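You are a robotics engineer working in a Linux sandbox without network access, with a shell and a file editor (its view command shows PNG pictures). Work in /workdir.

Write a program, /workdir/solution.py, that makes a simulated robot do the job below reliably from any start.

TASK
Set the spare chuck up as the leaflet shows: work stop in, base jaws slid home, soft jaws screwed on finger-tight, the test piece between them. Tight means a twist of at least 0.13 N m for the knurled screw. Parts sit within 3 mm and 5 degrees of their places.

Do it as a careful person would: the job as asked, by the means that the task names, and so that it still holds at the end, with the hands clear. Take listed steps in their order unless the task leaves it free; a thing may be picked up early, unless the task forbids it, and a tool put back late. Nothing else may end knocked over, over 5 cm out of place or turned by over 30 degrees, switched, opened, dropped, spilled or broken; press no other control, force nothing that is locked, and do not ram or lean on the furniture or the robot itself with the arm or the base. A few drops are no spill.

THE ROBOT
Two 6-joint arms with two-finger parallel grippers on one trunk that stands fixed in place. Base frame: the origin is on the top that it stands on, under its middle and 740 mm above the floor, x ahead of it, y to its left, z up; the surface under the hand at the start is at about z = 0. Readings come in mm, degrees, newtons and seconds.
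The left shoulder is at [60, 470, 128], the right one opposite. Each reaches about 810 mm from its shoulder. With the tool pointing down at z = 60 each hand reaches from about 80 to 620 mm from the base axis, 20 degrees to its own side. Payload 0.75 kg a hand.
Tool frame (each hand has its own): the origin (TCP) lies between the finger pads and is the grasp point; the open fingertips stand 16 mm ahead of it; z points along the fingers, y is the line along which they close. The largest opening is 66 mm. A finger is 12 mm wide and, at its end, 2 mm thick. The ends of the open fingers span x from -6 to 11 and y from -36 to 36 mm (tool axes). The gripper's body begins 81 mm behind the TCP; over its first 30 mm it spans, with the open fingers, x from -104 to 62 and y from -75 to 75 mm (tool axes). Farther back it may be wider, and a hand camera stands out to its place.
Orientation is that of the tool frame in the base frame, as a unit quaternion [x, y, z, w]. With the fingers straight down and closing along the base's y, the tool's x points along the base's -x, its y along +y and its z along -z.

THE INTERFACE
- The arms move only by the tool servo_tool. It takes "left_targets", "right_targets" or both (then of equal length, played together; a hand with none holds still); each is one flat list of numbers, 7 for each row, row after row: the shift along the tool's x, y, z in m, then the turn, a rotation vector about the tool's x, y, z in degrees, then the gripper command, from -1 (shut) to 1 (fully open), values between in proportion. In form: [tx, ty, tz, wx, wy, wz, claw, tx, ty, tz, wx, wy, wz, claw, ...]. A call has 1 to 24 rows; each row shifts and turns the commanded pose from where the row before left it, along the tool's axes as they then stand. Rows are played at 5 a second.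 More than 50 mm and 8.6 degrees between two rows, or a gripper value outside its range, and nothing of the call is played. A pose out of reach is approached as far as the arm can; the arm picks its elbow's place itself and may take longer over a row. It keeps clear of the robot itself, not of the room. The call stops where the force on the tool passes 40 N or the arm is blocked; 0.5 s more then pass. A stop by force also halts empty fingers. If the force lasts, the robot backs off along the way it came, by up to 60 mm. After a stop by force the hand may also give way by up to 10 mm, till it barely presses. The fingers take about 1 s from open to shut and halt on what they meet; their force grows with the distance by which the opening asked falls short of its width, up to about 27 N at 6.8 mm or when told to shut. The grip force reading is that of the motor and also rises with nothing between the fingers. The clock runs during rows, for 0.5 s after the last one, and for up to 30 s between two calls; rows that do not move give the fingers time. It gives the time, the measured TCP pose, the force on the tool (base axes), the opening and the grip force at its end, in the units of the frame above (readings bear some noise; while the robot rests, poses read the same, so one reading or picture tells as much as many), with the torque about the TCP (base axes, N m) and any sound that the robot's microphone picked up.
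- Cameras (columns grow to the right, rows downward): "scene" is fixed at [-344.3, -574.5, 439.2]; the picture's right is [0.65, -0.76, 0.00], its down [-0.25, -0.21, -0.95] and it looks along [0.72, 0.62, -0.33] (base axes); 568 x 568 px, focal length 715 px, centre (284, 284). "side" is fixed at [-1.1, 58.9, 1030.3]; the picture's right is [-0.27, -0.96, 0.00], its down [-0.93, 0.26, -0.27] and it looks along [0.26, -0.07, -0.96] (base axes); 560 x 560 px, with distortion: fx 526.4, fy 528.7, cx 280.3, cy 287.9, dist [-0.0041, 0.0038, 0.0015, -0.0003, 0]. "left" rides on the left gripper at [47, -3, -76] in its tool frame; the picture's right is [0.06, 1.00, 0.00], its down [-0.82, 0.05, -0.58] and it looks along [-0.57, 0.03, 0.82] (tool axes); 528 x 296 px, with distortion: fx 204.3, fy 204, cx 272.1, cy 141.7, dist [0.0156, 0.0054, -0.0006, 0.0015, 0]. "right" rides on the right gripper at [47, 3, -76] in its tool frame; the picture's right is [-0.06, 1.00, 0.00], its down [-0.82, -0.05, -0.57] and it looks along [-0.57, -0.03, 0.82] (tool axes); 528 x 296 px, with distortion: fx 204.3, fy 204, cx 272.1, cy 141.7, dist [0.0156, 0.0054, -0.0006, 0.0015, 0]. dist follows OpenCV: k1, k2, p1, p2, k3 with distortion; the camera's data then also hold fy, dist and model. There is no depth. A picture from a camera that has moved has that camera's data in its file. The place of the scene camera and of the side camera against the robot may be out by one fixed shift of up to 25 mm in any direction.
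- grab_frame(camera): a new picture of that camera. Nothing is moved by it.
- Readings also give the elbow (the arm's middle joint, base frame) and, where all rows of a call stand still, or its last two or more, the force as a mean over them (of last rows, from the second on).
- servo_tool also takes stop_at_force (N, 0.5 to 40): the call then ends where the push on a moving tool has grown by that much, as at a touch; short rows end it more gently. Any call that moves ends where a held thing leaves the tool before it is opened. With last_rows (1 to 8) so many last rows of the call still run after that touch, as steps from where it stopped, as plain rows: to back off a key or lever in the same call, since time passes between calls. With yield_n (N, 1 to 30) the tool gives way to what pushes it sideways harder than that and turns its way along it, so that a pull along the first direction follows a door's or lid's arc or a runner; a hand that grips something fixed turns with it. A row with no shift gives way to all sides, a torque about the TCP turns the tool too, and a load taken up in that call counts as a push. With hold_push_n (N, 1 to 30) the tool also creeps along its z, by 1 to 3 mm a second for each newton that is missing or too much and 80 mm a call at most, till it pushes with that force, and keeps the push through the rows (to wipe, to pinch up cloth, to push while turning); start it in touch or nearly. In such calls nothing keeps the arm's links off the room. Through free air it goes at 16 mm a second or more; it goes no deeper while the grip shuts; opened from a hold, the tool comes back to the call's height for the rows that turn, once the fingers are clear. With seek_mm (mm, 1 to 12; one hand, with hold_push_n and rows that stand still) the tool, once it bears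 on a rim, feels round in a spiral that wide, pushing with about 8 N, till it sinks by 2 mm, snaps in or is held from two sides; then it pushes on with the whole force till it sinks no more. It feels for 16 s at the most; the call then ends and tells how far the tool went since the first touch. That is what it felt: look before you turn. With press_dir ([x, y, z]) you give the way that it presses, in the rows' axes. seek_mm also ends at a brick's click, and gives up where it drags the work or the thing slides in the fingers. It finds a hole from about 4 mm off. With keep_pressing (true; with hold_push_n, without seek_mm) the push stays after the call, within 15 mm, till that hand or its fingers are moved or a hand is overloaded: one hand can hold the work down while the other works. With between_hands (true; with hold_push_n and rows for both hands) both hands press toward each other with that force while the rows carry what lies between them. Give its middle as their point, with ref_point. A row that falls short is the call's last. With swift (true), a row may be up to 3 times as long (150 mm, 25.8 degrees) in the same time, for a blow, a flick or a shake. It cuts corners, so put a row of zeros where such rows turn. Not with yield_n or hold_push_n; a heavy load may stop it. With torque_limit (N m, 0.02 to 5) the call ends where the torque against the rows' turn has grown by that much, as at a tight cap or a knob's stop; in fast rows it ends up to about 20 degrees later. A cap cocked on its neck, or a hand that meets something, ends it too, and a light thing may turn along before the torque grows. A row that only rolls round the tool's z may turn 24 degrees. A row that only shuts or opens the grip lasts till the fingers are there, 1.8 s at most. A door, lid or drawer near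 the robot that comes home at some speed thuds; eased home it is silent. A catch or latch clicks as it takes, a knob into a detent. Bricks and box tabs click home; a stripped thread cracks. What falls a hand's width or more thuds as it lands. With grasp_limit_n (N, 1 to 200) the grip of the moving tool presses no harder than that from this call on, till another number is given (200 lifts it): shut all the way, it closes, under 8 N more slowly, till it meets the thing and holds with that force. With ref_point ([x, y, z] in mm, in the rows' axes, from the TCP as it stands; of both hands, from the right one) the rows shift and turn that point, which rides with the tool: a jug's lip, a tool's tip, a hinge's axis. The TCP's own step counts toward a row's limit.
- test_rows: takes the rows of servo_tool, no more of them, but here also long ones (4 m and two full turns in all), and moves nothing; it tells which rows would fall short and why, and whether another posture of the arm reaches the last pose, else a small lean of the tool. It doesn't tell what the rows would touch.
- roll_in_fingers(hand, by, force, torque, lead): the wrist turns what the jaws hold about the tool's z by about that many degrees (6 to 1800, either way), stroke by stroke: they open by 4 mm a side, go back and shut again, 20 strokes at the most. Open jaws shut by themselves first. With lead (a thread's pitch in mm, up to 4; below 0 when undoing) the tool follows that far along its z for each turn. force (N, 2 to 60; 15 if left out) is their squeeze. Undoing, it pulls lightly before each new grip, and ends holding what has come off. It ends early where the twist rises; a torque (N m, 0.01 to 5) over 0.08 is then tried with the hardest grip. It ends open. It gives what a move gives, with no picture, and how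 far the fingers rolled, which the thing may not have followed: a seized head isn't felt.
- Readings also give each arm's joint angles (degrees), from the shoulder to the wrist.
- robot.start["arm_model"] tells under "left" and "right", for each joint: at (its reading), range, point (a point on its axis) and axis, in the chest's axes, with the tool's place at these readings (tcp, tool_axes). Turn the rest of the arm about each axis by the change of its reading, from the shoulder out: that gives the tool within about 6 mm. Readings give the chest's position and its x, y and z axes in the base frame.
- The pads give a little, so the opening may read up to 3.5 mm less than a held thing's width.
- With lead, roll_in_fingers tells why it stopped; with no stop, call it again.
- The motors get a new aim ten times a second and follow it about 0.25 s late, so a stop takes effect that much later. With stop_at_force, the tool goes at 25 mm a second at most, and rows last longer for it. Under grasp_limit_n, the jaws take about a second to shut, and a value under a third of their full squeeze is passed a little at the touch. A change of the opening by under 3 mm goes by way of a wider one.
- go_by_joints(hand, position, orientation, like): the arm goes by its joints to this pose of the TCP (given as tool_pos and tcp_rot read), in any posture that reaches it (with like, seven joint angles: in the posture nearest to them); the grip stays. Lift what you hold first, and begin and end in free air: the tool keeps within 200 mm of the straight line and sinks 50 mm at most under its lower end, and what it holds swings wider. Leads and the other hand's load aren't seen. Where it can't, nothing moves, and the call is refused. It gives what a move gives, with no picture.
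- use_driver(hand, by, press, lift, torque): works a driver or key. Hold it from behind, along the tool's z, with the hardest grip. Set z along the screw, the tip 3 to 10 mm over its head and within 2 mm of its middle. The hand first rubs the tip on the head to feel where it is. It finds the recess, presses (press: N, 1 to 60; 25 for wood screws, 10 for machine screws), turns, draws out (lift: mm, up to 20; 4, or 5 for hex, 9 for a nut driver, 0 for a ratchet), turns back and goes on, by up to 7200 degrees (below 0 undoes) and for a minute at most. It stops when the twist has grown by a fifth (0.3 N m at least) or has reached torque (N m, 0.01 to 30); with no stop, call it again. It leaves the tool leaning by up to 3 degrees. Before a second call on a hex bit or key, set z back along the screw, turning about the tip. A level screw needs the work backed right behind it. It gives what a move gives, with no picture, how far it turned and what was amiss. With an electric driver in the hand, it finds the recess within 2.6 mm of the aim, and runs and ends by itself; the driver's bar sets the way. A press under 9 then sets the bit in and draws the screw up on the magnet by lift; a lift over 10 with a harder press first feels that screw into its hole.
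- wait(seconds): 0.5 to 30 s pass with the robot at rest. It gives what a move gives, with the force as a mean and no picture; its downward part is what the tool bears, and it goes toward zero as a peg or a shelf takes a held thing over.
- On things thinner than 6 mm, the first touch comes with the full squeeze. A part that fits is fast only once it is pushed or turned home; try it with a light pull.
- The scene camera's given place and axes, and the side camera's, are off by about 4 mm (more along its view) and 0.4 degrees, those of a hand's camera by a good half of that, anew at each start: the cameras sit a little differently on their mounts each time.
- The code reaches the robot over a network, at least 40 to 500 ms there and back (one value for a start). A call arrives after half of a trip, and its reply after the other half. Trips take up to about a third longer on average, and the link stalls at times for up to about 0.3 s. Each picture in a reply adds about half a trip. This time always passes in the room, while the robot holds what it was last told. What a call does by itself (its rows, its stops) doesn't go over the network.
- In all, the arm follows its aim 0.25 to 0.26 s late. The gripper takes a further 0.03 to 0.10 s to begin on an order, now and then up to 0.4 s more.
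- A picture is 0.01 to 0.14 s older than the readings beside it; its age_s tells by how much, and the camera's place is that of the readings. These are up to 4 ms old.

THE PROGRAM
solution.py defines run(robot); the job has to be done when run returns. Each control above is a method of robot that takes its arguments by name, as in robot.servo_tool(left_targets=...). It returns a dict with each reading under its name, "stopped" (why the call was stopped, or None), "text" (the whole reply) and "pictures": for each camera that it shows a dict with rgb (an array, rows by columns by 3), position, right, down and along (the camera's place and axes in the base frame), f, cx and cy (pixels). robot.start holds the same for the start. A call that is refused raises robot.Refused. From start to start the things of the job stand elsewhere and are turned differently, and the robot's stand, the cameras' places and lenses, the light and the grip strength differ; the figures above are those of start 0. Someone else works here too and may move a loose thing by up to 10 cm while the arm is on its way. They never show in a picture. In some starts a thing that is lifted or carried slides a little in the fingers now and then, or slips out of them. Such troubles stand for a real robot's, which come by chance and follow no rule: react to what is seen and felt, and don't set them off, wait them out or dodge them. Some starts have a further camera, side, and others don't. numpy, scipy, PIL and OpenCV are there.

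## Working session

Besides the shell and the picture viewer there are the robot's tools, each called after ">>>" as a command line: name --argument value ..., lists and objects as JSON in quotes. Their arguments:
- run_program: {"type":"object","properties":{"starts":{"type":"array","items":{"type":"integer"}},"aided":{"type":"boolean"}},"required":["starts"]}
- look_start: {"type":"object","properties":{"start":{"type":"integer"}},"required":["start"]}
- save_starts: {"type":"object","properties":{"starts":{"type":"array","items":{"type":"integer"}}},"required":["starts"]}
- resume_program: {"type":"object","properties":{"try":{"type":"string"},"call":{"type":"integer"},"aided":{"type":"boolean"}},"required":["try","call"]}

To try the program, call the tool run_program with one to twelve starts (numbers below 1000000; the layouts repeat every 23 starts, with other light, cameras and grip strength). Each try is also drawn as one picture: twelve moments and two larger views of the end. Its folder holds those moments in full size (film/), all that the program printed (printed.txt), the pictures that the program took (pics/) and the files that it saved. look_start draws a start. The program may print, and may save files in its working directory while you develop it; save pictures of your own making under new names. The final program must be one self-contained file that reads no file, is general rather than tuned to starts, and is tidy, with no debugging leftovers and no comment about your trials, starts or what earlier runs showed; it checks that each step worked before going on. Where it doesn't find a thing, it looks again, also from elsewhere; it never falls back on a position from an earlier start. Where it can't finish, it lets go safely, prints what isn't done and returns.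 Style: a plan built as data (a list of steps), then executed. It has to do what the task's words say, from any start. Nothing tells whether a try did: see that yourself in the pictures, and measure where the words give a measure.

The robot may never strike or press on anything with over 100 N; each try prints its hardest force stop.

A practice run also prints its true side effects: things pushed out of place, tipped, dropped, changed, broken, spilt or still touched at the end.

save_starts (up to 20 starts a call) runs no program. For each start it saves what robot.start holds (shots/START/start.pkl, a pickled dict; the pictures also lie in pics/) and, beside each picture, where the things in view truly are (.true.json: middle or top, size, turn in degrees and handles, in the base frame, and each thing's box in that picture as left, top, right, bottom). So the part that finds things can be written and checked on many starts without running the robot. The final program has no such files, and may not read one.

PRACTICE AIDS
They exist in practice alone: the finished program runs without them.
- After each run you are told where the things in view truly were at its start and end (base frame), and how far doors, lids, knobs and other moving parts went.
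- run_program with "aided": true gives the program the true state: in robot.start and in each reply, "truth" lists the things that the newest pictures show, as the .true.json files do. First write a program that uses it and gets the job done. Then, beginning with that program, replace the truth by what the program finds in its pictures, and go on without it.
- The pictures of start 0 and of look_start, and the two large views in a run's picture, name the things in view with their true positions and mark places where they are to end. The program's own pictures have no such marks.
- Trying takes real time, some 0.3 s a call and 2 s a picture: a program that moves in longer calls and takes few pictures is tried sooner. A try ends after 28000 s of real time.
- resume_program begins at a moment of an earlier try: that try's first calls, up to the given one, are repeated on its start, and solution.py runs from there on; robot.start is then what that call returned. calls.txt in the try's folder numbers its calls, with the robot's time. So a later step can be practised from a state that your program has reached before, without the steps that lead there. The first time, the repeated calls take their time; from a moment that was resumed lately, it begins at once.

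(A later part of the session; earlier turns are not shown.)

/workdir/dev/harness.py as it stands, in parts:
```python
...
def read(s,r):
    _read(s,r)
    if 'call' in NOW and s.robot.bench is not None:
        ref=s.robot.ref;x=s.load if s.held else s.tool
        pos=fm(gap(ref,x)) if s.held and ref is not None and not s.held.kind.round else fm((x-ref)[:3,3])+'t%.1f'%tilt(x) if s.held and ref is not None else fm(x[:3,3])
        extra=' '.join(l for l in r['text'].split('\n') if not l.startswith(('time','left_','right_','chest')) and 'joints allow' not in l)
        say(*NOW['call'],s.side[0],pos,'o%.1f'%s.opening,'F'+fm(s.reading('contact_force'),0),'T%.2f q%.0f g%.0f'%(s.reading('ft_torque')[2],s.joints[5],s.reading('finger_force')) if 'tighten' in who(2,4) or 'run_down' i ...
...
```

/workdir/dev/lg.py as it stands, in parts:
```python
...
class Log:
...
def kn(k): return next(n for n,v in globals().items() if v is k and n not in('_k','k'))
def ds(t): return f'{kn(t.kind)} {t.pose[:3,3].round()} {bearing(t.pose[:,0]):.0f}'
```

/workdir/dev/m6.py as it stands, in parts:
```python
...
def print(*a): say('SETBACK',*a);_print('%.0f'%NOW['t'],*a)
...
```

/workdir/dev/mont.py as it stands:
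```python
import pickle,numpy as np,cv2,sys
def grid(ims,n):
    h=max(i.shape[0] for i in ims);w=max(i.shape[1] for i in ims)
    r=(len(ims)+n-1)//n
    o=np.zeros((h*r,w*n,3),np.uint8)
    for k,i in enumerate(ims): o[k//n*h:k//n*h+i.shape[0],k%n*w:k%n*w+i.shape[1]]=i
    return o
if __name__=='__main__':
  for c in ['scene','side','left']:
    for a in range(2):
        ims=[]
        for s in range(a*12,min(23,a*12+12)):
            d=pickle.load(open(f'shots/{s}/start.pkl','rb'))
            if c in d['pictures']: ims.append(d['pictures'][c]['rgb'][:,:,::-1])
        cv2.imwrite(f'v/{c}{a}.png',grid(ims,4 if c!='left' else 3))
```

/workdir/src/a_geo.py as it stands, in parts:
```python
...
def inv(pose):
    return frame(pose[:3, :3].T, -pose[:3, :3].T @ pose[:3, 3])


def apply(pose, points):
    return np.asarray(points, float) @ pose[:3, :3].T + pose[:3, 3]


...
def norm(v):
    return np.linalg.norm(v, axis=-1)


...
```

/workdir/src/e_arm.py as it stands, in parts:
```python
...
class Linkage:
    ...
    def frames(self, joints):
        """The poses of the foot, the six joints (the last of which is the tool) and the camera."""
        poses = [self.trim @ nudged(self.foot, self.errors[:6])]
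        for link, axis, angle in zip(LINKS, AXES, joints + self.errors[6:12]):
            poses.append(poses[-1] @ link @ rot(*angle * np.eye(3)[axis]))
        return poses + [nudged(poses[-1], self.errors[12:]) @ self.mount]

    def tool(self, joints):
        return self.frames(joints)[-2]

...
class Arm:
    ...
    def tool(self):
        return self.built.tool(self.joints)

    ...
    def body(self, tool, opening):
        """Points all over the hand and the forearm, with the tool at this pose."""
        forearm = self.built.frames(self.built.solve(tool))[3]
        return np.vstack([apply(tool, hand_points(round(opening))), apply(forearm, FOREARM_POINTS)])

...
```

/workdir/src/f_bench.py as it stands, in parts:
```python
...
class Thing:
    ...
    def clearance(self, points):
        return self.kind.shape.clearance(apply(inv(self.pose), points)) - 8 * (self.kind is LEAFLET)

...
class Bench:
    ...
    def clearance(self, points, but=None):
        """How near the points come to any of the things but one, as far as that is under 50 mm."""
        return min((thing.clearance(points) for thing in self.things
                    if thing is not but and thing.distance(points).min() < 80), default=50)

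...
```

```bash
cd /workdir; for s in 0 12; do grep -E "DROP|SURVEY|SETBACK|PLAN" runs/023_start$s/trace.txt | sed -E 's/ slack.*//; s/SETBACK [^:]*:/SETBACK/' | cut -c1-110; echo; done; grep -B22 "didn't shut" runs/023_start0/trace.txt | head -24 | cut -c1-150
```

```text
113 SURVEY pics 6 15 missing [] cpu 37
113 PLAN work stop [48 48 34] left pitch 0 cost 1
140 DROP work stop [356 111] tilt 60 0
160 SETBACK the work stop has slipped from the fingers
174 SURVEY pics 17 17 missing [] cpu 9
174 PLAN work stop [48 48 34] left pitch 0 cost 0
213 PLAN base jaw [62 20 34] left pitch 0 cost 0
250 PLAN base jaw [62 20 34] left pitch 0 cost 0
266 DROP base jaw [273 203] tilt 56 0
272 SETBACK the base jaw has slipped from the fingers
281 SURVEY pics 26 26 missing [] cpu 9
281 PLAN base jaw [62 34 20] left pitch 0 cost 0
332 PLAN base jaw [62 34 20] left pitch 40 cost 40
382 PLAN base jaw [39 20 62] left pitch -30 cost 55
398 PLAN base jaw [39 20 62] left pitch -30 cost 55
422 PLAN base jaw [62 20 34] left pitch 0 cost 0
459 PLAN base jaw [62 20 34] left pitch 20 cost 54
501 PLAN soft jaw [63 24 30] right pitch 0 cost 0
543 PLAN soft jaw [63 24 30] right pitch 20 cost 20
559 DROP soft jaw [194 -64] tilt 62 1
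568 SETBACK the soft jaw has slipped from the fingers
584 SURVEY pics 46 46 missing [] cpu 20
584 PLAN soft jaw [69 24 35] right pitch 40 cost 40
642 PLAN soft jaw [30 24 63] right pitch 50 cost 50
681 PLAN soft jaw [63 24 30] left pitch 0 cost 0
733 PLAN soft jaw [63 24 30] right pitch 0 cost 0
766 PLAN knurled screw [18 18 41] right pitch 0 cost 2
796 PLAN knurled screw [18 18 41] right pitch 30 cost 30
817 DROP knurled screw [368 -126] tilt 59 1
836 SETBACK the knurled screw has slipped from the fingers
852 SURVEY pics 61 61 missing [] cpu 4
852 PLAN knurled screw [40 18 18] right pitch 0 cost 12
913 PLAN knurled screw [40 18 18] left pitch 30 cost 40
935 SETBACK the fingers didn't shut on the knurled screw
956 SURVEY pics 65 66 missing [] cpu 4
956 PLAN knurled screw [40 18 18] left pitch 30 cost 40
979 SETBACK the fingers didn't shut on the knurled screw
1014 SURVEY pics 68 71 missing [] cpu 8
1014 PLAN knurled screw [40 18 18] left pitch 30 cost 40
1039 SETBACK the fingers didn't shut on the knurled screw
1045 SETBACK GAVE UP at 9
1080 SURVEY pics 73 77 missing [] cpu 11
1080 PLAN test piece [53 53 48] left pitch 0 cost 4
1101 DROP test piece [316 332] tilt 54 5
1108 SETBACK the test piece has slipped from the fingers
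1123 SURVEY pics 79 79 missing [] cpu 5
1123 PLAN test piece [53 53 48] left pitch 0 cost 0

102 SURVEY pics 6 14 missing [] cpu 34
102 PLAN work stop [48 48 34] left pitch 0 cost 0
126 DROP work stop [284 142] tilt 57 1
132 SETBACK the work stop has slipped from the fingers
140 SURVEY pics 16 16 missing [] cpu 9
140 SETBACK no hand can bring the work stop to its place
160 SETBACK no hand can bring the work stop to its place
172 SETBACK no hand can bring the work stop to its place
184 SETBACK GAVE UP at 1
184 PLAN base jaw [62 20 34] left pitch 0 cost 0
221 PLAN base jaw [62 20 34] left pitch 0 cost 0
232 DROP base jaw [264 309] tilt 66 0
241 SETBACK the base jaw has slipped from the fingers
251 SURVEY pics 22 22 missing [] cpu 9
251 PLAN base jaw [62 34 20] left pitch -20 cost 50
299 PLAN base jaw [39 20 62] left pitch 50 cost 50
311 SETBACK the base jaw isn't where it was
332 SURVEY pics 27 28 missing [] cpu 17
332 PLAN base jaw [39 20 62] left pitch -30 cost 55
374 PLAN base jaw [62 20 34] left pitch 0 cost 0
378 PLAN base jaw [62 20 34] left pitch 0 cost 0
426 PLAN base jaw [62 20 34] left pitch 10 cost 10
462 PLAN soft jaw [63 24 30] right pitch 0 cost 0
496 PLAN soft jaw [63 24 30] right pitch 20 cost 20
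511 DROP soft jaw [134 -143] tilt 56 0
524 SETBACK the soft jaw has slipped from the fingers
533 SURVEY pics 44 44 missing [] cpu 19
533 PLAN soft jaw [63 30 24] right pitch 50 cost 50
591 PLAN soft jaw [30 24 63] right pitch 50 cost 50
628 PLAN soft jaw [63 24 30] right pitch 20 cost 20
660 PLAN soft jaw [63 24 30] right pitch 0 cost 0
690 PLAN knurled screw [18 18 41] right pitch 0 cost 0
721 PLAN knurled screw [18 18 41] right pitch 20 cost 26
746 DROP knurled screw [332 -114] tilt 54 5
767 SETBACK the knurled screw has slipped from the fingers
1024 SURVEY pics 59 93 missing ['knurled screw'] cpu 138
1024 PLAN knurled screw [18 18 41] right pitch 20 cost 21
1256 SURVEY pics 97 128 missing ['knurled screw'] cpu 88
1256 SETBACK no knurled screw can be found
1454 SURVEY pics 129 160 missing ['knurled screw'] cpu 91
1454 SETBACK no knurled screw can be found
1652 SURVEY pics 161 192 missing ['knurled screw'] cpu 89
1652 SETBACK no knurled screw can be found
1856 SURVEY pics 193 224 missing ['knurled screw'] cpu 93
1856 SETBACK no knurled screw can be found
1862 SETBACK GAVE UP at 10
1862 PLAN test piece [53 53 48] left pitch 0 cost 0
1875 DROP test piece [325 322] tilt 64 10
1885 SETBACK the test piece has slipped from the fingers
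2424 SURVEY pics 226 260 missing ['knurled screw'] cpu 412
2424 PLAN test piece [46 53 53] left pitch 40 cost 131
2454 PLAN test piece [46 53 53] left pitch 40 cost 40
2464 PLAN test piece [46 53 53] left pitch 40 cost 120
2506 PLAN test piece [53 53 48] left pitch 0 cost 0

901 357  travel<tv 24 r [-10.9 -20.2 48.7 -0.2 -0.1 54.4] o16.6 F[4 4 -1]  
904 358  travel<tv 10 r [0.1 -1.8 24.4 -0.3 -0.1 0.1] o16.6 F[1 1 2]  
904   pic 63 see_load knurled screw 0.80/0.63 98 [0.2 -0.1 -0.2 0.0 -0.6 0.1]
904   pic 63 look chuck 0.00/0.00 0 [0.0 0.0 0.0 0.0 0.0 0.0]
906 360  move<settle 2 r [-0.6 -0.4 22.3 -0.1 0.0 0.2] o16.6 F[3 3 -1]  
908 361  press<put_down 9 r [-0.3 0.1 0.2 0.1 -0.1 0.3] o16.6 F[-1 -2 9]  
909 362  release<put_down 1 r [-0.4 -0.2 0.3 -0.0 -0.2 0.3] o16.6 F[-2 -1 3]  
910 363  grip<release 1 r [322.0 -120.7 19.2] o25.6 F[-1 -1 -1]  
912 364  move<release 6 r [321.4 -122.1 50.0] o25.6 F[-1 -0 -2]  
913 365  grip<release 1 r [321.8 -121.7 51.7] o65.9 F[0 1 -2]  
913 PLAN knurled screw [40 18 18] left pitch 30 cost 40 slack 273 [-70 53 50 23 58 -50] [-34 7 125 -87 48 -59] cpu 0.3
918 366  travel<tv 16 r [279.8 -399.1 231.1] o65.9 F[4 1 2]  
924 367  travel<tv 24 l [317.6 -117.2 117.5] o36.0 F[0 -2 2]  
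925 368  travel<tv 3 l [318.1 -117.3 75.6] o36.0 F[0 -2 1]  
925   pic 64 look chuck 0.00/0.00 0 [0.0 0.0 0.0 0.0 0.0 0.0]
925   pic 64 measure knurled screw 0.91/0.83 175 [-0.3 2.8 0.5 0.0 -0.1 0.4]
927 370  move<settle 2 l [316.8 -120.1 75.8] o36.0 F[0 -1 2]  
929 371  move<settle 9 l [317.7 -122.4 41.8] o36.0 F[-3 2 20]  
931 372  move<settle 4 l [317.9 -122.7 42.0] o36.0 F[-5 6 19]  
932 373  move<settle 4 l [319.5 -123.0 41.4] o36.0 F[-0 4 23]  
934 374  move<settle 4 l [320.2 -122.9 41.1] o36.0 F[-1 0 22]  
935 375  grip<take 1 l [321.3 -122.9 40.8] o0.0 F[0 -4 20]  
935 SETBACK set a screw in (slot 2): the fingers didn't shut on the knurled screw
936 376  grip<recover 1 l [321.6 -122.6 40.3] o7.9 F[-2 4 28]  
```

```bash
cd /workdir && ls runs/023_start0/film/ | tr '\n' ' '; grep -h " measure " runs/02[23]*/trace.txt | awk '{for(i=1;i<=NF;i++) if($i ~ /^[01]\.[0-9]+\/[01]/) print $5,$i}' | awk '{split($2,a,"/"); if(a[2]<0.5) printf "%s %s; ",$1,$2}'; python3 - <<'E'
exec(open('/workdir/dev/lg.py').read())
L=Log('023s12',2);print([ds(t) for t in L.b.things if 'stop' in t.kind.name])
L=Log('023s0',10);b=L.b;arm=b.arms[0]
mv=[e for e in L.EV if e[0]=='move' and e[1]=='left'];
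for e in mv:
    T=arm.built.tool(e[5])
    if norm(T[:3,3]-(318,-122,42))<3:
        P=arm.body(T,36);print(e[5],T[:3,:3].round(2));print([(kn(t.kind),round(t.clearance(P))) for t in b.things if t.clearance(P)<60]);print([f[:3,3] for f in arm.built.frames(e[5])]);
        for t in b.things:
            if t.fitted: print(kn(t.kind),apply(inv(T),apply(t.pose,(0,0,t.kind.size[2]))))
        break
E
python3 dev/ov.py 023s0 1.5 2 64 67
```

```text
00_0s.png 01_46s.png 02_71s.png 03_113s.png 04_170s.png 05_250s.png 06_356s.png 07_493s.png 08_692s.png 09_935s.png 10_1037s.png 11_1166s.png work 0.25/0.09; work 0.29/0.13; base 0.63/0.46; base 0.35/0.27; base 0.32/0.19; test 0.61/0.40; ['TOPPLED8 [384. 276.   0.] 46']
[-70.7  52.5  48.   24.   59.1 -49.4] [[-0.7  0.5  0.5]
 [ 0.4  0.9 -0.3]
 [-0.5  0.  -0.8]]
[('CHUCK', 13), ('BASE', 6), ('SOFT', 4), ('STOP', 53), ('HOLDER', 29)]
[array([ 36.5, 465.7, 129. ]), array([ 36.5, 465.7, 129. ]), array([ 36.5, 465.7, 129. ]), array([128.8, 208.2, 266. ]), array([227.4, -69.9, 212.1]), array([227.4, -69.9, 212.1]), array([ 317.7, -122.4,   41.8]), array([248.9, -84.5,  79.5])]
SOFT [ 114.4   92.1 -151.5]
BASE [ 42.9  92.4 -73.4]
BASE [ 131.4   90.9 -127.9]
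SCREW [ 112.3   89.3 -164.1]
SOFT [ 28.1  92.5 -98.2]
STOP [  86.1  121.5 -104.1]
BASE [  89.   181.8 -101.3]
SOFT [  73.6  179.5 -125.8]
```

View /workdir/runs/023_start0/film.png

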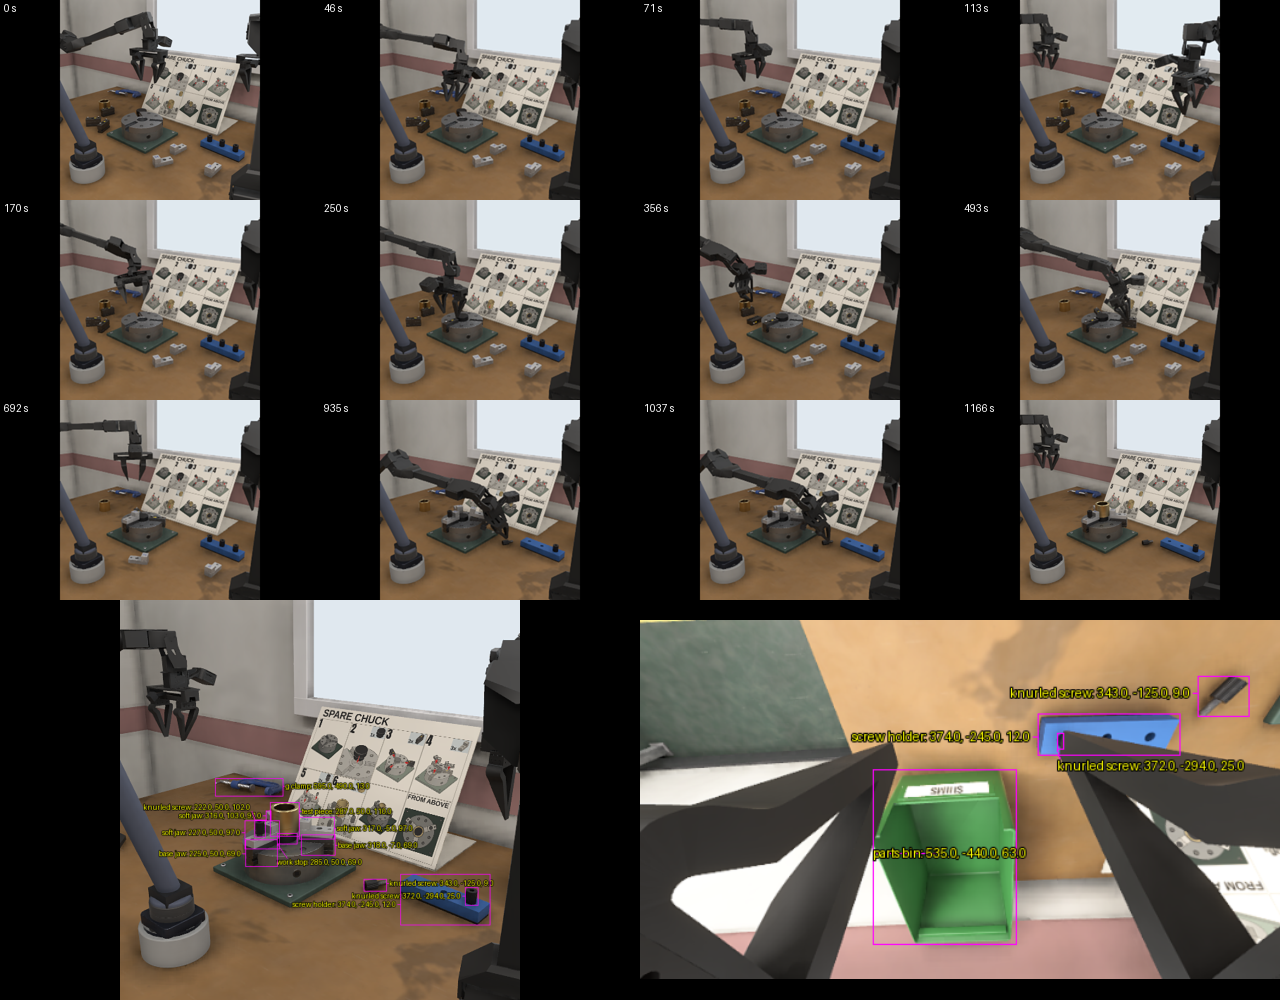

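```bash
cd /workdir && wc -l src/*.py && cat src/a_geo.py src/b_shape.py src/c_models.py
```

```text
   90 src/a_geo.py
  105 src/b_shape.py
  184 src/c_models.py
  177 src/d_view.py
  267 src/e_arm.py
  170 src/f_bench.py
  199 src/g_find.py
  387 src/h_job.py
  107 src/i_plan.py
 1686 total
from collections import namedtuple
from contextlib import suppress
from functools import cache
from itertools import islice, product

import cv2
import numpy as np
from scipy.spatial import ConvexHull
from scipy.spatial.transform import Rotation


class Setback(Exception):
    """A step has gone wrong; another try may mend it."""


# ---------------------------------------------------------------- geometry
# Lengths are in mm, angles in degrees, poses are 4 x 4 matrices.

def frame(turn=None, place=(0, 0, 0)):
    pose = np.eye(4)
    if turn is not None:
        pose[:3, :3] = turn
    pose[:3, 3] = place
    return pose


def shift(x=0.0, y=0.0, z=0.0):
    return frame(place=(x, y, z))


def rot(x=0.0, y=0.0, z=0.0):
    """The pose that turns by a rotation vector."""
    return frame(cv2.Rodrigues(np.radians([x, y, z]).astype(float))[0])


def inv(pose):
    return frame(pose[:3, :3].T, -pose[:3, :3].T @ pose[:3, 3])


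def apply(pose, points):
    return np.asarray(points, float) @ pose[:3, :3].T + pose[:3, 3]


def nudged(pose, step):
    """The pose shifted by step[:3] and turned by step[3:], along its own axes."""
    return pose @ shift(*step[:3]) @ rot(*step[3:])


def gap(a, b):
    """The step that nudges pose a into pose b."""
    between = inv(a) @ b
    return np.r_[between[:3, 3], Rotation.from_matrix(between[:3, :3]).as_rotvec(degrees=True)]


def carried(a, b):
    """The matrix that turns a small nudge of pose a into that of pose b, when the two move as one."""
    between = inv(b) @ a
    turn = between[:3, :3]
    return np.block([[turn, np.radians(np.cross(between[:3, 3], turn.T).T)], [np.zeros((3, 3)), turn]])


def spread(*errors):
    """The covariance of independent errors."""
    return np.diag(np.square(np.array(errors, float)))


def grid(xs, ys, zs):
    return np.stack(np.meshgrid(xs, ys, zs), -1).reshape(-1, 3)


def unit(v):
    return v / np.maximum(np.linalg.norm(v, axis=-1, keepdims=True), 1e-9)


def norm(v):
    return np.linalg.norm(v, axis=-1)


def bearing(v):
    return float(np.degrees(np.arctan2(v[1], v[0])))


def wrapped(angle):
    return (angle + 180) % 360 - 180


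def tilt(pose):
    return float(np.degrees(np.arccos(np.clip(pose[2, 2], -1, 1))))


# ---------------------------------------------------------------- shapes

class Shape:
    """A thing as a camera sees it: points along its edges, and the solids that hide them."""

    def __init__(self, step=1.5, bevel=0.0):
        self.step, self.bevel = step, bevel
        self.points, self.ways, self.signs = np.zeros((0, 3)), np.zeros((0, 3)), np.zeros(0)
        self.solids, self.rounds = [], []

    def edge(self, points, ways, sign):
        """With sign 1 the left of the edge, seen from outside, is the brighter side; 0 leaves it open."""
        self.points = np.vstack([self.points, points])
        self.ways = np.vstack([self.ways, np.broadcast_to(ways, points.shape)])
        self.signs = np.r_[self.signs, np.broadcast_to(sign, len(points))]

    def spaced(self, length):
        count = max(2, round(length / self.step))
        return (np.arange(count) + 0.5) / count

    def lines(self, corners, closed=False, sign=0):
        corners = np.array(corners, float)
        for a, b in zip(corners if closed else corners[:-1], np.roll(corners, -1, 0)):
            way = unit(b - a)
            a, b = a + 0.6 * way, b - 0.6 * way
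            self.edge(a + self.spaced(norm(b - a))[:, None] * (b - a), way, sign)

    def arc(self, x, y, z, radius, start=0, end=360, sign=0):
        angle = np.radians(start + (end - start) * self.spaced(np.radians(end - start) * max(radius, 4)))
        c, s = np.cos(angle), np.sin(angle)
        self.edge(np.c_[x + radius * c, y + radius * s, z + 0 * c], np.c_[-s, c, 0 * c], sign)

    def prism(self, sides, z0, z1):
        """An upright convex solid; a side is the bearing of its normal and its distance from the origin."""
        angle, distance = np.array(sides, float).T
        walls = np.c_[np.cos(np.radians(angle)), np.sin(np.radians(angle)), 0 * angle, -distance]
        self.solids.append(np.vstack([walls, [0, 0, 1, -z1], [0, 0, -1, z0]]))

    def block(self, x0, x1, y0, y1, z0, z1):
        self.prism([(0, x1), (90, y1), (180, -x0), (270, -y0)], z0, z1)

    def cylinder(self, x, radius, z0, z1, outlined=True):
        self.prism([(a, 0.992 * radius + x * np.cos(np.radians(a))) for a in range(0, 360, 15)], z0, z1)
        if outlined:
            self.rounds.append((x, radius, z0 + (z1 - z0) * self.spaced(z1 - z0)))

    def extrusion(self, outline, depth):
        """The edges of a flat outline that is drawn out by the vector depth."""
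        outline = np.array(outline, float)
        self.lines(outline, True)
        self.lines(outline + depth, True)
        for corner in outline:
            self.lines([corner, corner + depth])

    def add(self, other, pose):
        self.edge(apply(pose, other.points), other.ways @ pose[:3, :3].T, other.signs)
        self.solids += [planes @ inv(pose) for planes in other.solids]

    def clearance(self, points):
        """How near the nearest of the points comes to the solids."""
        return min((points @ planes[:, :3].T + planes[:, 3]).max(1).min() for planes in self.solids)

    def hides(self, points, eye, margin):
        """Which points lie in or behind the solids, grown by margin, as seen from eye."""
        hidden = np.zeros(len(points), bool)
        for planes in self.solids:
            at_point = points @ planes[:, :3].T + planes[:, 3] - margin
            slope = eye @ planes[:, :3].T + planes[:, 3] - margin - at_point
            cut = -at_point / np.where(np.abs(slope) < 1e-9, 1e-9, slope)
            hidden |= np.where(slope < 0, cut, 0).max(1, initial=0) < np.where(slope < 0, 1, cut).min(1, initial=1)
        return hidden

    def seen_from(self, eye):
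        """Points, directions and signs of the edges and round outlines in sight of eye."""
        points, ways, signs = [self.points], [self.ways], [self.signs]
        for x, radius, heights in self.rounds:
            toward = eye[:2] - (x, 0)
            if norm(toward) > 1.05 * radius:
                for side in (-1, 1):
                    angle = np.arctan2(toward[1], toward[0]) + side * np.arccos(radius / norm(toward))
                    foot = (x + radius * np.cos(angle), radius * np.sin(angle))
                    points.append(np.c_[np.tile(foot, (len(heights), 1)), heights])
                    ways.append(np.tile((0.0, 0, 1), (len(heights), 1)))
                    signs.append(0 * heights)
        points, ways, signs = np.vstack(points), np.vstack(ways), np.concatenate(signs)
        shown = ~self.hides(points, eye, -0.15) & (np.abs((ways * unit(eye - points)).sum(1)) < 0.97)
        return points[shown], ways[shown], signs[shown]


class Toppled:
    """A shape that lies at a pose in a new frame."""

    def __init__(self, shape, pose):
        self.shape, self.pose, self.back = shape, pose, inv(pose)
        self.points, self.bevel = apply(pose, shape.points), shape.bevel

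    def clearance(self, points):
        return self.shape.clearance(apply(self.back, points))

    def hides(self, points, eye, margin):
        return self.shape.hides(apply(self.back, points), apply(self.back, eye), margin)

    def seen_from(self, eye):
        points, ways, signs = self.shape.seen_from(apply(self.back, eye))
        return apply(self.pose, points), ways @ self.pose[:3, :3].T, signs
# ---------------------------------------------------------------- the things of the job
# Each has its origin in the middle of its foot. The -x end of a jaw faces the chuck's axis.

CHUCK_RADIUS, CHUCK_TOP, SLOT_FLOOR = 80.0, 70.0, 48.3
PLATE_HALF, PLATE_TOP = 100.0, 12.0
SLOTS = (180, 60, -60)
BASE_TOP, BASE_HOME, THREAD_X, PINS = 33.8, 60.0, 3.0, 7.2
SOFT_LOW, SOFT_TOP, SOFT_HOLE_X = 13.9, 29.85, 5.3
SHANK, SCREW_TOP, LEAD = 19.0, 41.0, 1.5
SPIGOT, STOP_TOP, RING_TOP = 18.0, 33.7, 48.0
HOLDER_TOP, HOLDER_PITCH = 24.0, 50.0
FINGER_EDGE = np.array([(19.13, 23.91, -35), (8.71, 0.77, 17.57), (-0.99, 0.12, 15.93), (-19.01, 5.01, -35)])
FINGER_HUMP = np.array([(30.6, 5, -50.6), (30.6, 15, -50.6)])


def chuck_shape():
    rim, hub, wall, rib, top = CHUCK_RADIUS, 29.9, 10.5, 7.5, CHUCK_TOP
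    rim_gap, hub_gap = np.degrees(np.arcsin([wall / rim, wall / hub]))
    third = Shape(2.5)
    third.arc(0, 0, top, rim, rim_gap + 1, 119 - rim_gap)
    third.arc(0, 0, top, hub, 3 - hub_gap, hub_gap - 3)
    third.arc(0, 0, SLOT_FLOOR, rim, 1 - rim_gap, rim_gap - 1)
    third.prism([(-90, -wall), (210, -wall)] + [(a, rim - 0.25) for a in range(12, 109, 8)], SLOT_FLOOR - 1, top)
    profile = [(hub, wall, top), (rim, wall, top), (rim, wall, 61.5), (rim, rib, 61.5), (rim, rib, 58.4),
               (rim, wall, 58.4), (rim, wall, SLOT_FLOOR)]
    for side in (-1, 1):
        for line in (profile, [(hub, rib, 61.5), (rim, rib, 61.5)]):
            third.lines([(np.sqrt(r * r - y * y), side * y, z) for r, y, z in line])
        third.arc(46.24, side * 41.66, top, 6.54, sign=-1)
    shape = Shape(2.5)
    for slot in SLOTS:
        shape.add(third, rot(z=slot))
    shape.arc(0, 0, top, 20.43)
    shape.cylinder(0, hub, SLOT_FLOOR - 1, top, outlined=False)
    shape.cylinder(0, rim, PLATE_TOP, SLOT_FLOOR, outlined=False)
    shape.prism([(side, PLATE_HALF) for side in range(0, 360, 90)], 0, PLATE_TOP)
    return shape


def base_shape():
    shape = Shape()
    half = [(9.93, 0.2), (9.93, 8.5), (6.5, 8.5), (6.5, 14.6), (9.93, 14.6), (9.93, BASE_TOP)]
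    shape.extrusion([(-30.8, y, z) for y, z in half] + [(-30.8, -y, z) for y, z in half[::-1]], (61.6, 0, 0))
    for y, z0, z1 in ((9.93, 0.2, 8.5), (6.5, 1, 20), (9.93, 14.6, BASE_TOP)):
        shape.block(-30.8, 30.8, -y, y, z0, z1)
    shape.step = 1.0
    shape.arc(THREAD_X, 0, BASE_TOP, 4.85)
    shape.lines([(-4.55, -4.25, BASE_TOP), (-4.55, 4.25, BASE_TOP), (-17.4, 0, BASE_TOP)], True, 1)
    for x in (-22, 22):
        shape.cylinder(x, 2.9, BASE_TOP, 39.3)
        shape.arc(x, 0, 39.6, 2.9)
    return shape


def soft_shape():
    shape = Shape()
    side = [(-31.45, 0.2), (31.45, 0.2), (31.45, SOFT_LOW), (-12, SOFT_LOW), (-12, SOFT_TOP), (-31.45, SOFT_TOP)]
    shape.extrusion([(x, -12.05, z) for x, z in side], (0, 24.1, 0))
    shape.block(-31.45, 31.45, -12.05, 12.05, 0.2, SOFT_LOW)
    shape.block(-31.45, -12, -12.05, 12.05, 0.2, SOFT_TOP)
    shape.step = 1.0
    shape.arc(SOFT_HOLE_X, 0, SOFT_LOW, 5.38, sign=-1)
    shape.arc(24.37, 0, SOFT_LOW, 3.1, sign=-1)
    return shape


def stop_shape():
    shape = Shape()
    for z, radius in ((STOP_TOP, 23.7), (SPIGOT + 0.2, 23.7), (0.7, 19.3)):
        shape.arc(0, 0, z, radius)
    shape.cylinder(0, 23.8, SPIGOT + 0.2, STOP_TOP - 0.3)
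    shape.cylinder(0, 19.4, 1.2, SPIGOT + 1)
    return shape


def ring_shape():
    shape = Shape(bevel=0.4)
    shape.arc(0, 0, 47.3, 26.55)
    shape.arc(0, 0, 47.3, 20.1, sign=-1)
    shape.arc(0, 0, 1.0, 26.5)
    shape.cylinder(0, 26.5, 1.0, 46.9)
    return shape


def screw_shape():
    shape = Shape(1.0)
    shape.arc(0, 0, SCREW_TOP, 8.75)
    shape.arc(0, 0, SCREW_TOP, 3.8)
    shape.arc(0, 0, SHANK + 0.2, 8.9)
    shape.cylinder(0, 8.9, SHANK + 0.2, SCREW_TOP - 0.3)
    shape.cylinder(0, 4.7, 1.0, SHANK + 1)
    shape.arc(0, 0, 0.7, 4.7)
    return shape


def holder_shape():
    shape = Shape(2.5)
    shape.extrusion([(-75, -20, 0.3), (75, -20, 0.3), (75, 20, 0.3), (-75, 20, 0.3)], (0, 0, HOLDER_TOP - 0.5))
    shape.block(-75, 75, -20, 20, 0.3, HOLDER_TOP - 0.2)
    return shape


def leaflet_shape():
    shape = Shape(5.0, bevel=1.0)
    face = shift(-96, 0, 1) @ rot(y=28)
    board = Shape(5.0)
    board.lines([(0, -210, 0), (0, -210, 297), (0, 210, 297), (0, 210, 0)], True)
    board.block(0, 3, -210, 210, 0, 297)
    shape.add(board, face)
    shape.block(-94, 96, -210, 210, 0, 2)
    return shape


def finger_points(points, side, opening):
    return (points + (0, opening / 2, 0)) * (1, side, 1)


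def fingers_shape(opening):
    shape = Shape()
    for side in (-1, 1):
        shape.lines(finger_points(FINGER_EDGE, side, opening), sign=-side)
    return shape


def mast_shape():
    shape = Shape()
    for radius, top in ((50, 38), (36, 55), (32, 90), (20, 400)):
        shape.cylinder(0, radius, 0, top, outlined=False)
    return shape


@cache
def hand_points(opening):
    """Points all over the fingers and the hand's body, in the tool's frame."""
    points = [grid(np.linspace(-30, 30, 4), np.linspace(-66, 66, 9), (-66, -95)),
              grid((45, 62), (-14, 14), (-68, -90)),
              grid(np.linspace(-104, -44, 5), (-27, -9, 9, 27), (-81, -130)),
              grid((-35, 0, 35), (-35, 0, 35), (-130, -165, -200))]
    for up in (0, 5, 10, 16, 24, 34, 46, 60):
        level = grid(np.linspace(-1 - 0.35 * up, 8.7 + 0.2 * up, 3), np.linspace(0, 2 + 0.44 * up, 3), 16.8 - up)
        points += [finger_points(level, side, opening) for side in (-1, 1)]
    return np.vstack(points)


def corners(kind):
    return grid((-0.5, 0.5), (-0.5, 0.5), (0, 1)) * kind.size


def toppled(kind, turn, hold=None, twins=(0,)):
    """The kind of thing that another becomes when it falls over by this turn."""
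    points = apply(turn, kind.shape.points)
    low, high = points.min(0), points.max(0)
    pose = shift(-(low + high)[0] / 2, 0, -low[2]) @ turn
    size = ((high - low)[0], -2 * low[1], (high - low)[2])
    return Kind(kind.name, Toppled(kind.shape, pose), size, False, hold, twins, kind)


# size: length, width and height; hold: the x at which the fingers take it, and from which z down to which;
# twins: the turns at which it looks much alike; righted: what a toppled thing is when it has been turned back.
Kind = namedtuple("Kind", "name shape size round hold twins righted", defaults=[None, (0,), None])
CHUCK = Kind("chuck", chuck_shape(), (160, 160, CHUCK_TOP), True)
LEAFLET = Kind("leaflet", leaflet_shape(), (192, 420, 265), False)
MAST = Kind("mast", mast_shape(), (100, 100, 400), True)
HOLDER = Kind("screw holder", holder_shape(), (150, 40, HOLDER_TOP), False)
STOP = Kind("work stop", stop_shape(), (48, 48, STOP_TOP), True, (0, STOP_TOP, 21.5))
BASE = Kind("base jaw", base_shape(), (62, 20, BASE_TOP), False, (0, BASE_TOP, 24), (0, 180))
SOFT = Kind("soft jaw", soft_shape(), (63, 24, SOFT_TOP), False, (-9, SOFT_LOW + 4, 3))
SCREW = Kind("knurled screw", screw_shape(), (18, 18, SCREW_TOP), True, (0, SCREW_TOP, 22.5))
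RING = Kind("test piece", ring_shape(), (53, 53, RING_TOP), True, (0, RING_TOP, 30))
STANDING = [STOP, BASE, SOFT, HOLDER, RING]
STOP_LYING = toppled(STOP, rot(y=76), (6, 32, 18), (0, 90, 180, 270))
BASE_ON_END = toppled(BASE, rot(y=90), (-3, 38, 24))
SOFT_ON_END = toppled(SOFT, rot(y=-90), (4.5, 34, 24))
SCREW_LYING = toppled(SCREW, rot(y=90), (12, 18, 2.5))
TOPPLED = [STOP_LYING, BASE_ON_END, SOFT_ON_END, SCREW_LYING,
           toppled(RING, rot(y=90), (4, 34, 18), (0, 90, 180, 270)),
           # on a side
           toppled(BASE_ON_END, rot(y=90) @ rot(z=90) @ shift(2.9), (3, 20, 3)),
           *[toppled(SOFT_ON_END, rot(y=90) @ rot(z=side), (-17, 22, 5)) for side in (90, -90)],
           # upside down; a kind without a hold is one that drops the rest of the way when it is let go
           toppled(toppled(STOP_LYING, rot(y=12)), rot(y=92), (0, 15, 2.5)),
           toppled(toppled(SOFT_ON_END, rot(y=-22)), rot(y=-88), (14, 28, 14)),
           toppled(SCREW_LYING, rot(y=90), (0, 20, 6))]
STOCK = {STOP.name: 1, BASE.name: 3, SOFT.name: 3, HOLDER.name: 1, SCREW.name: 3, RING.name: 1}
```

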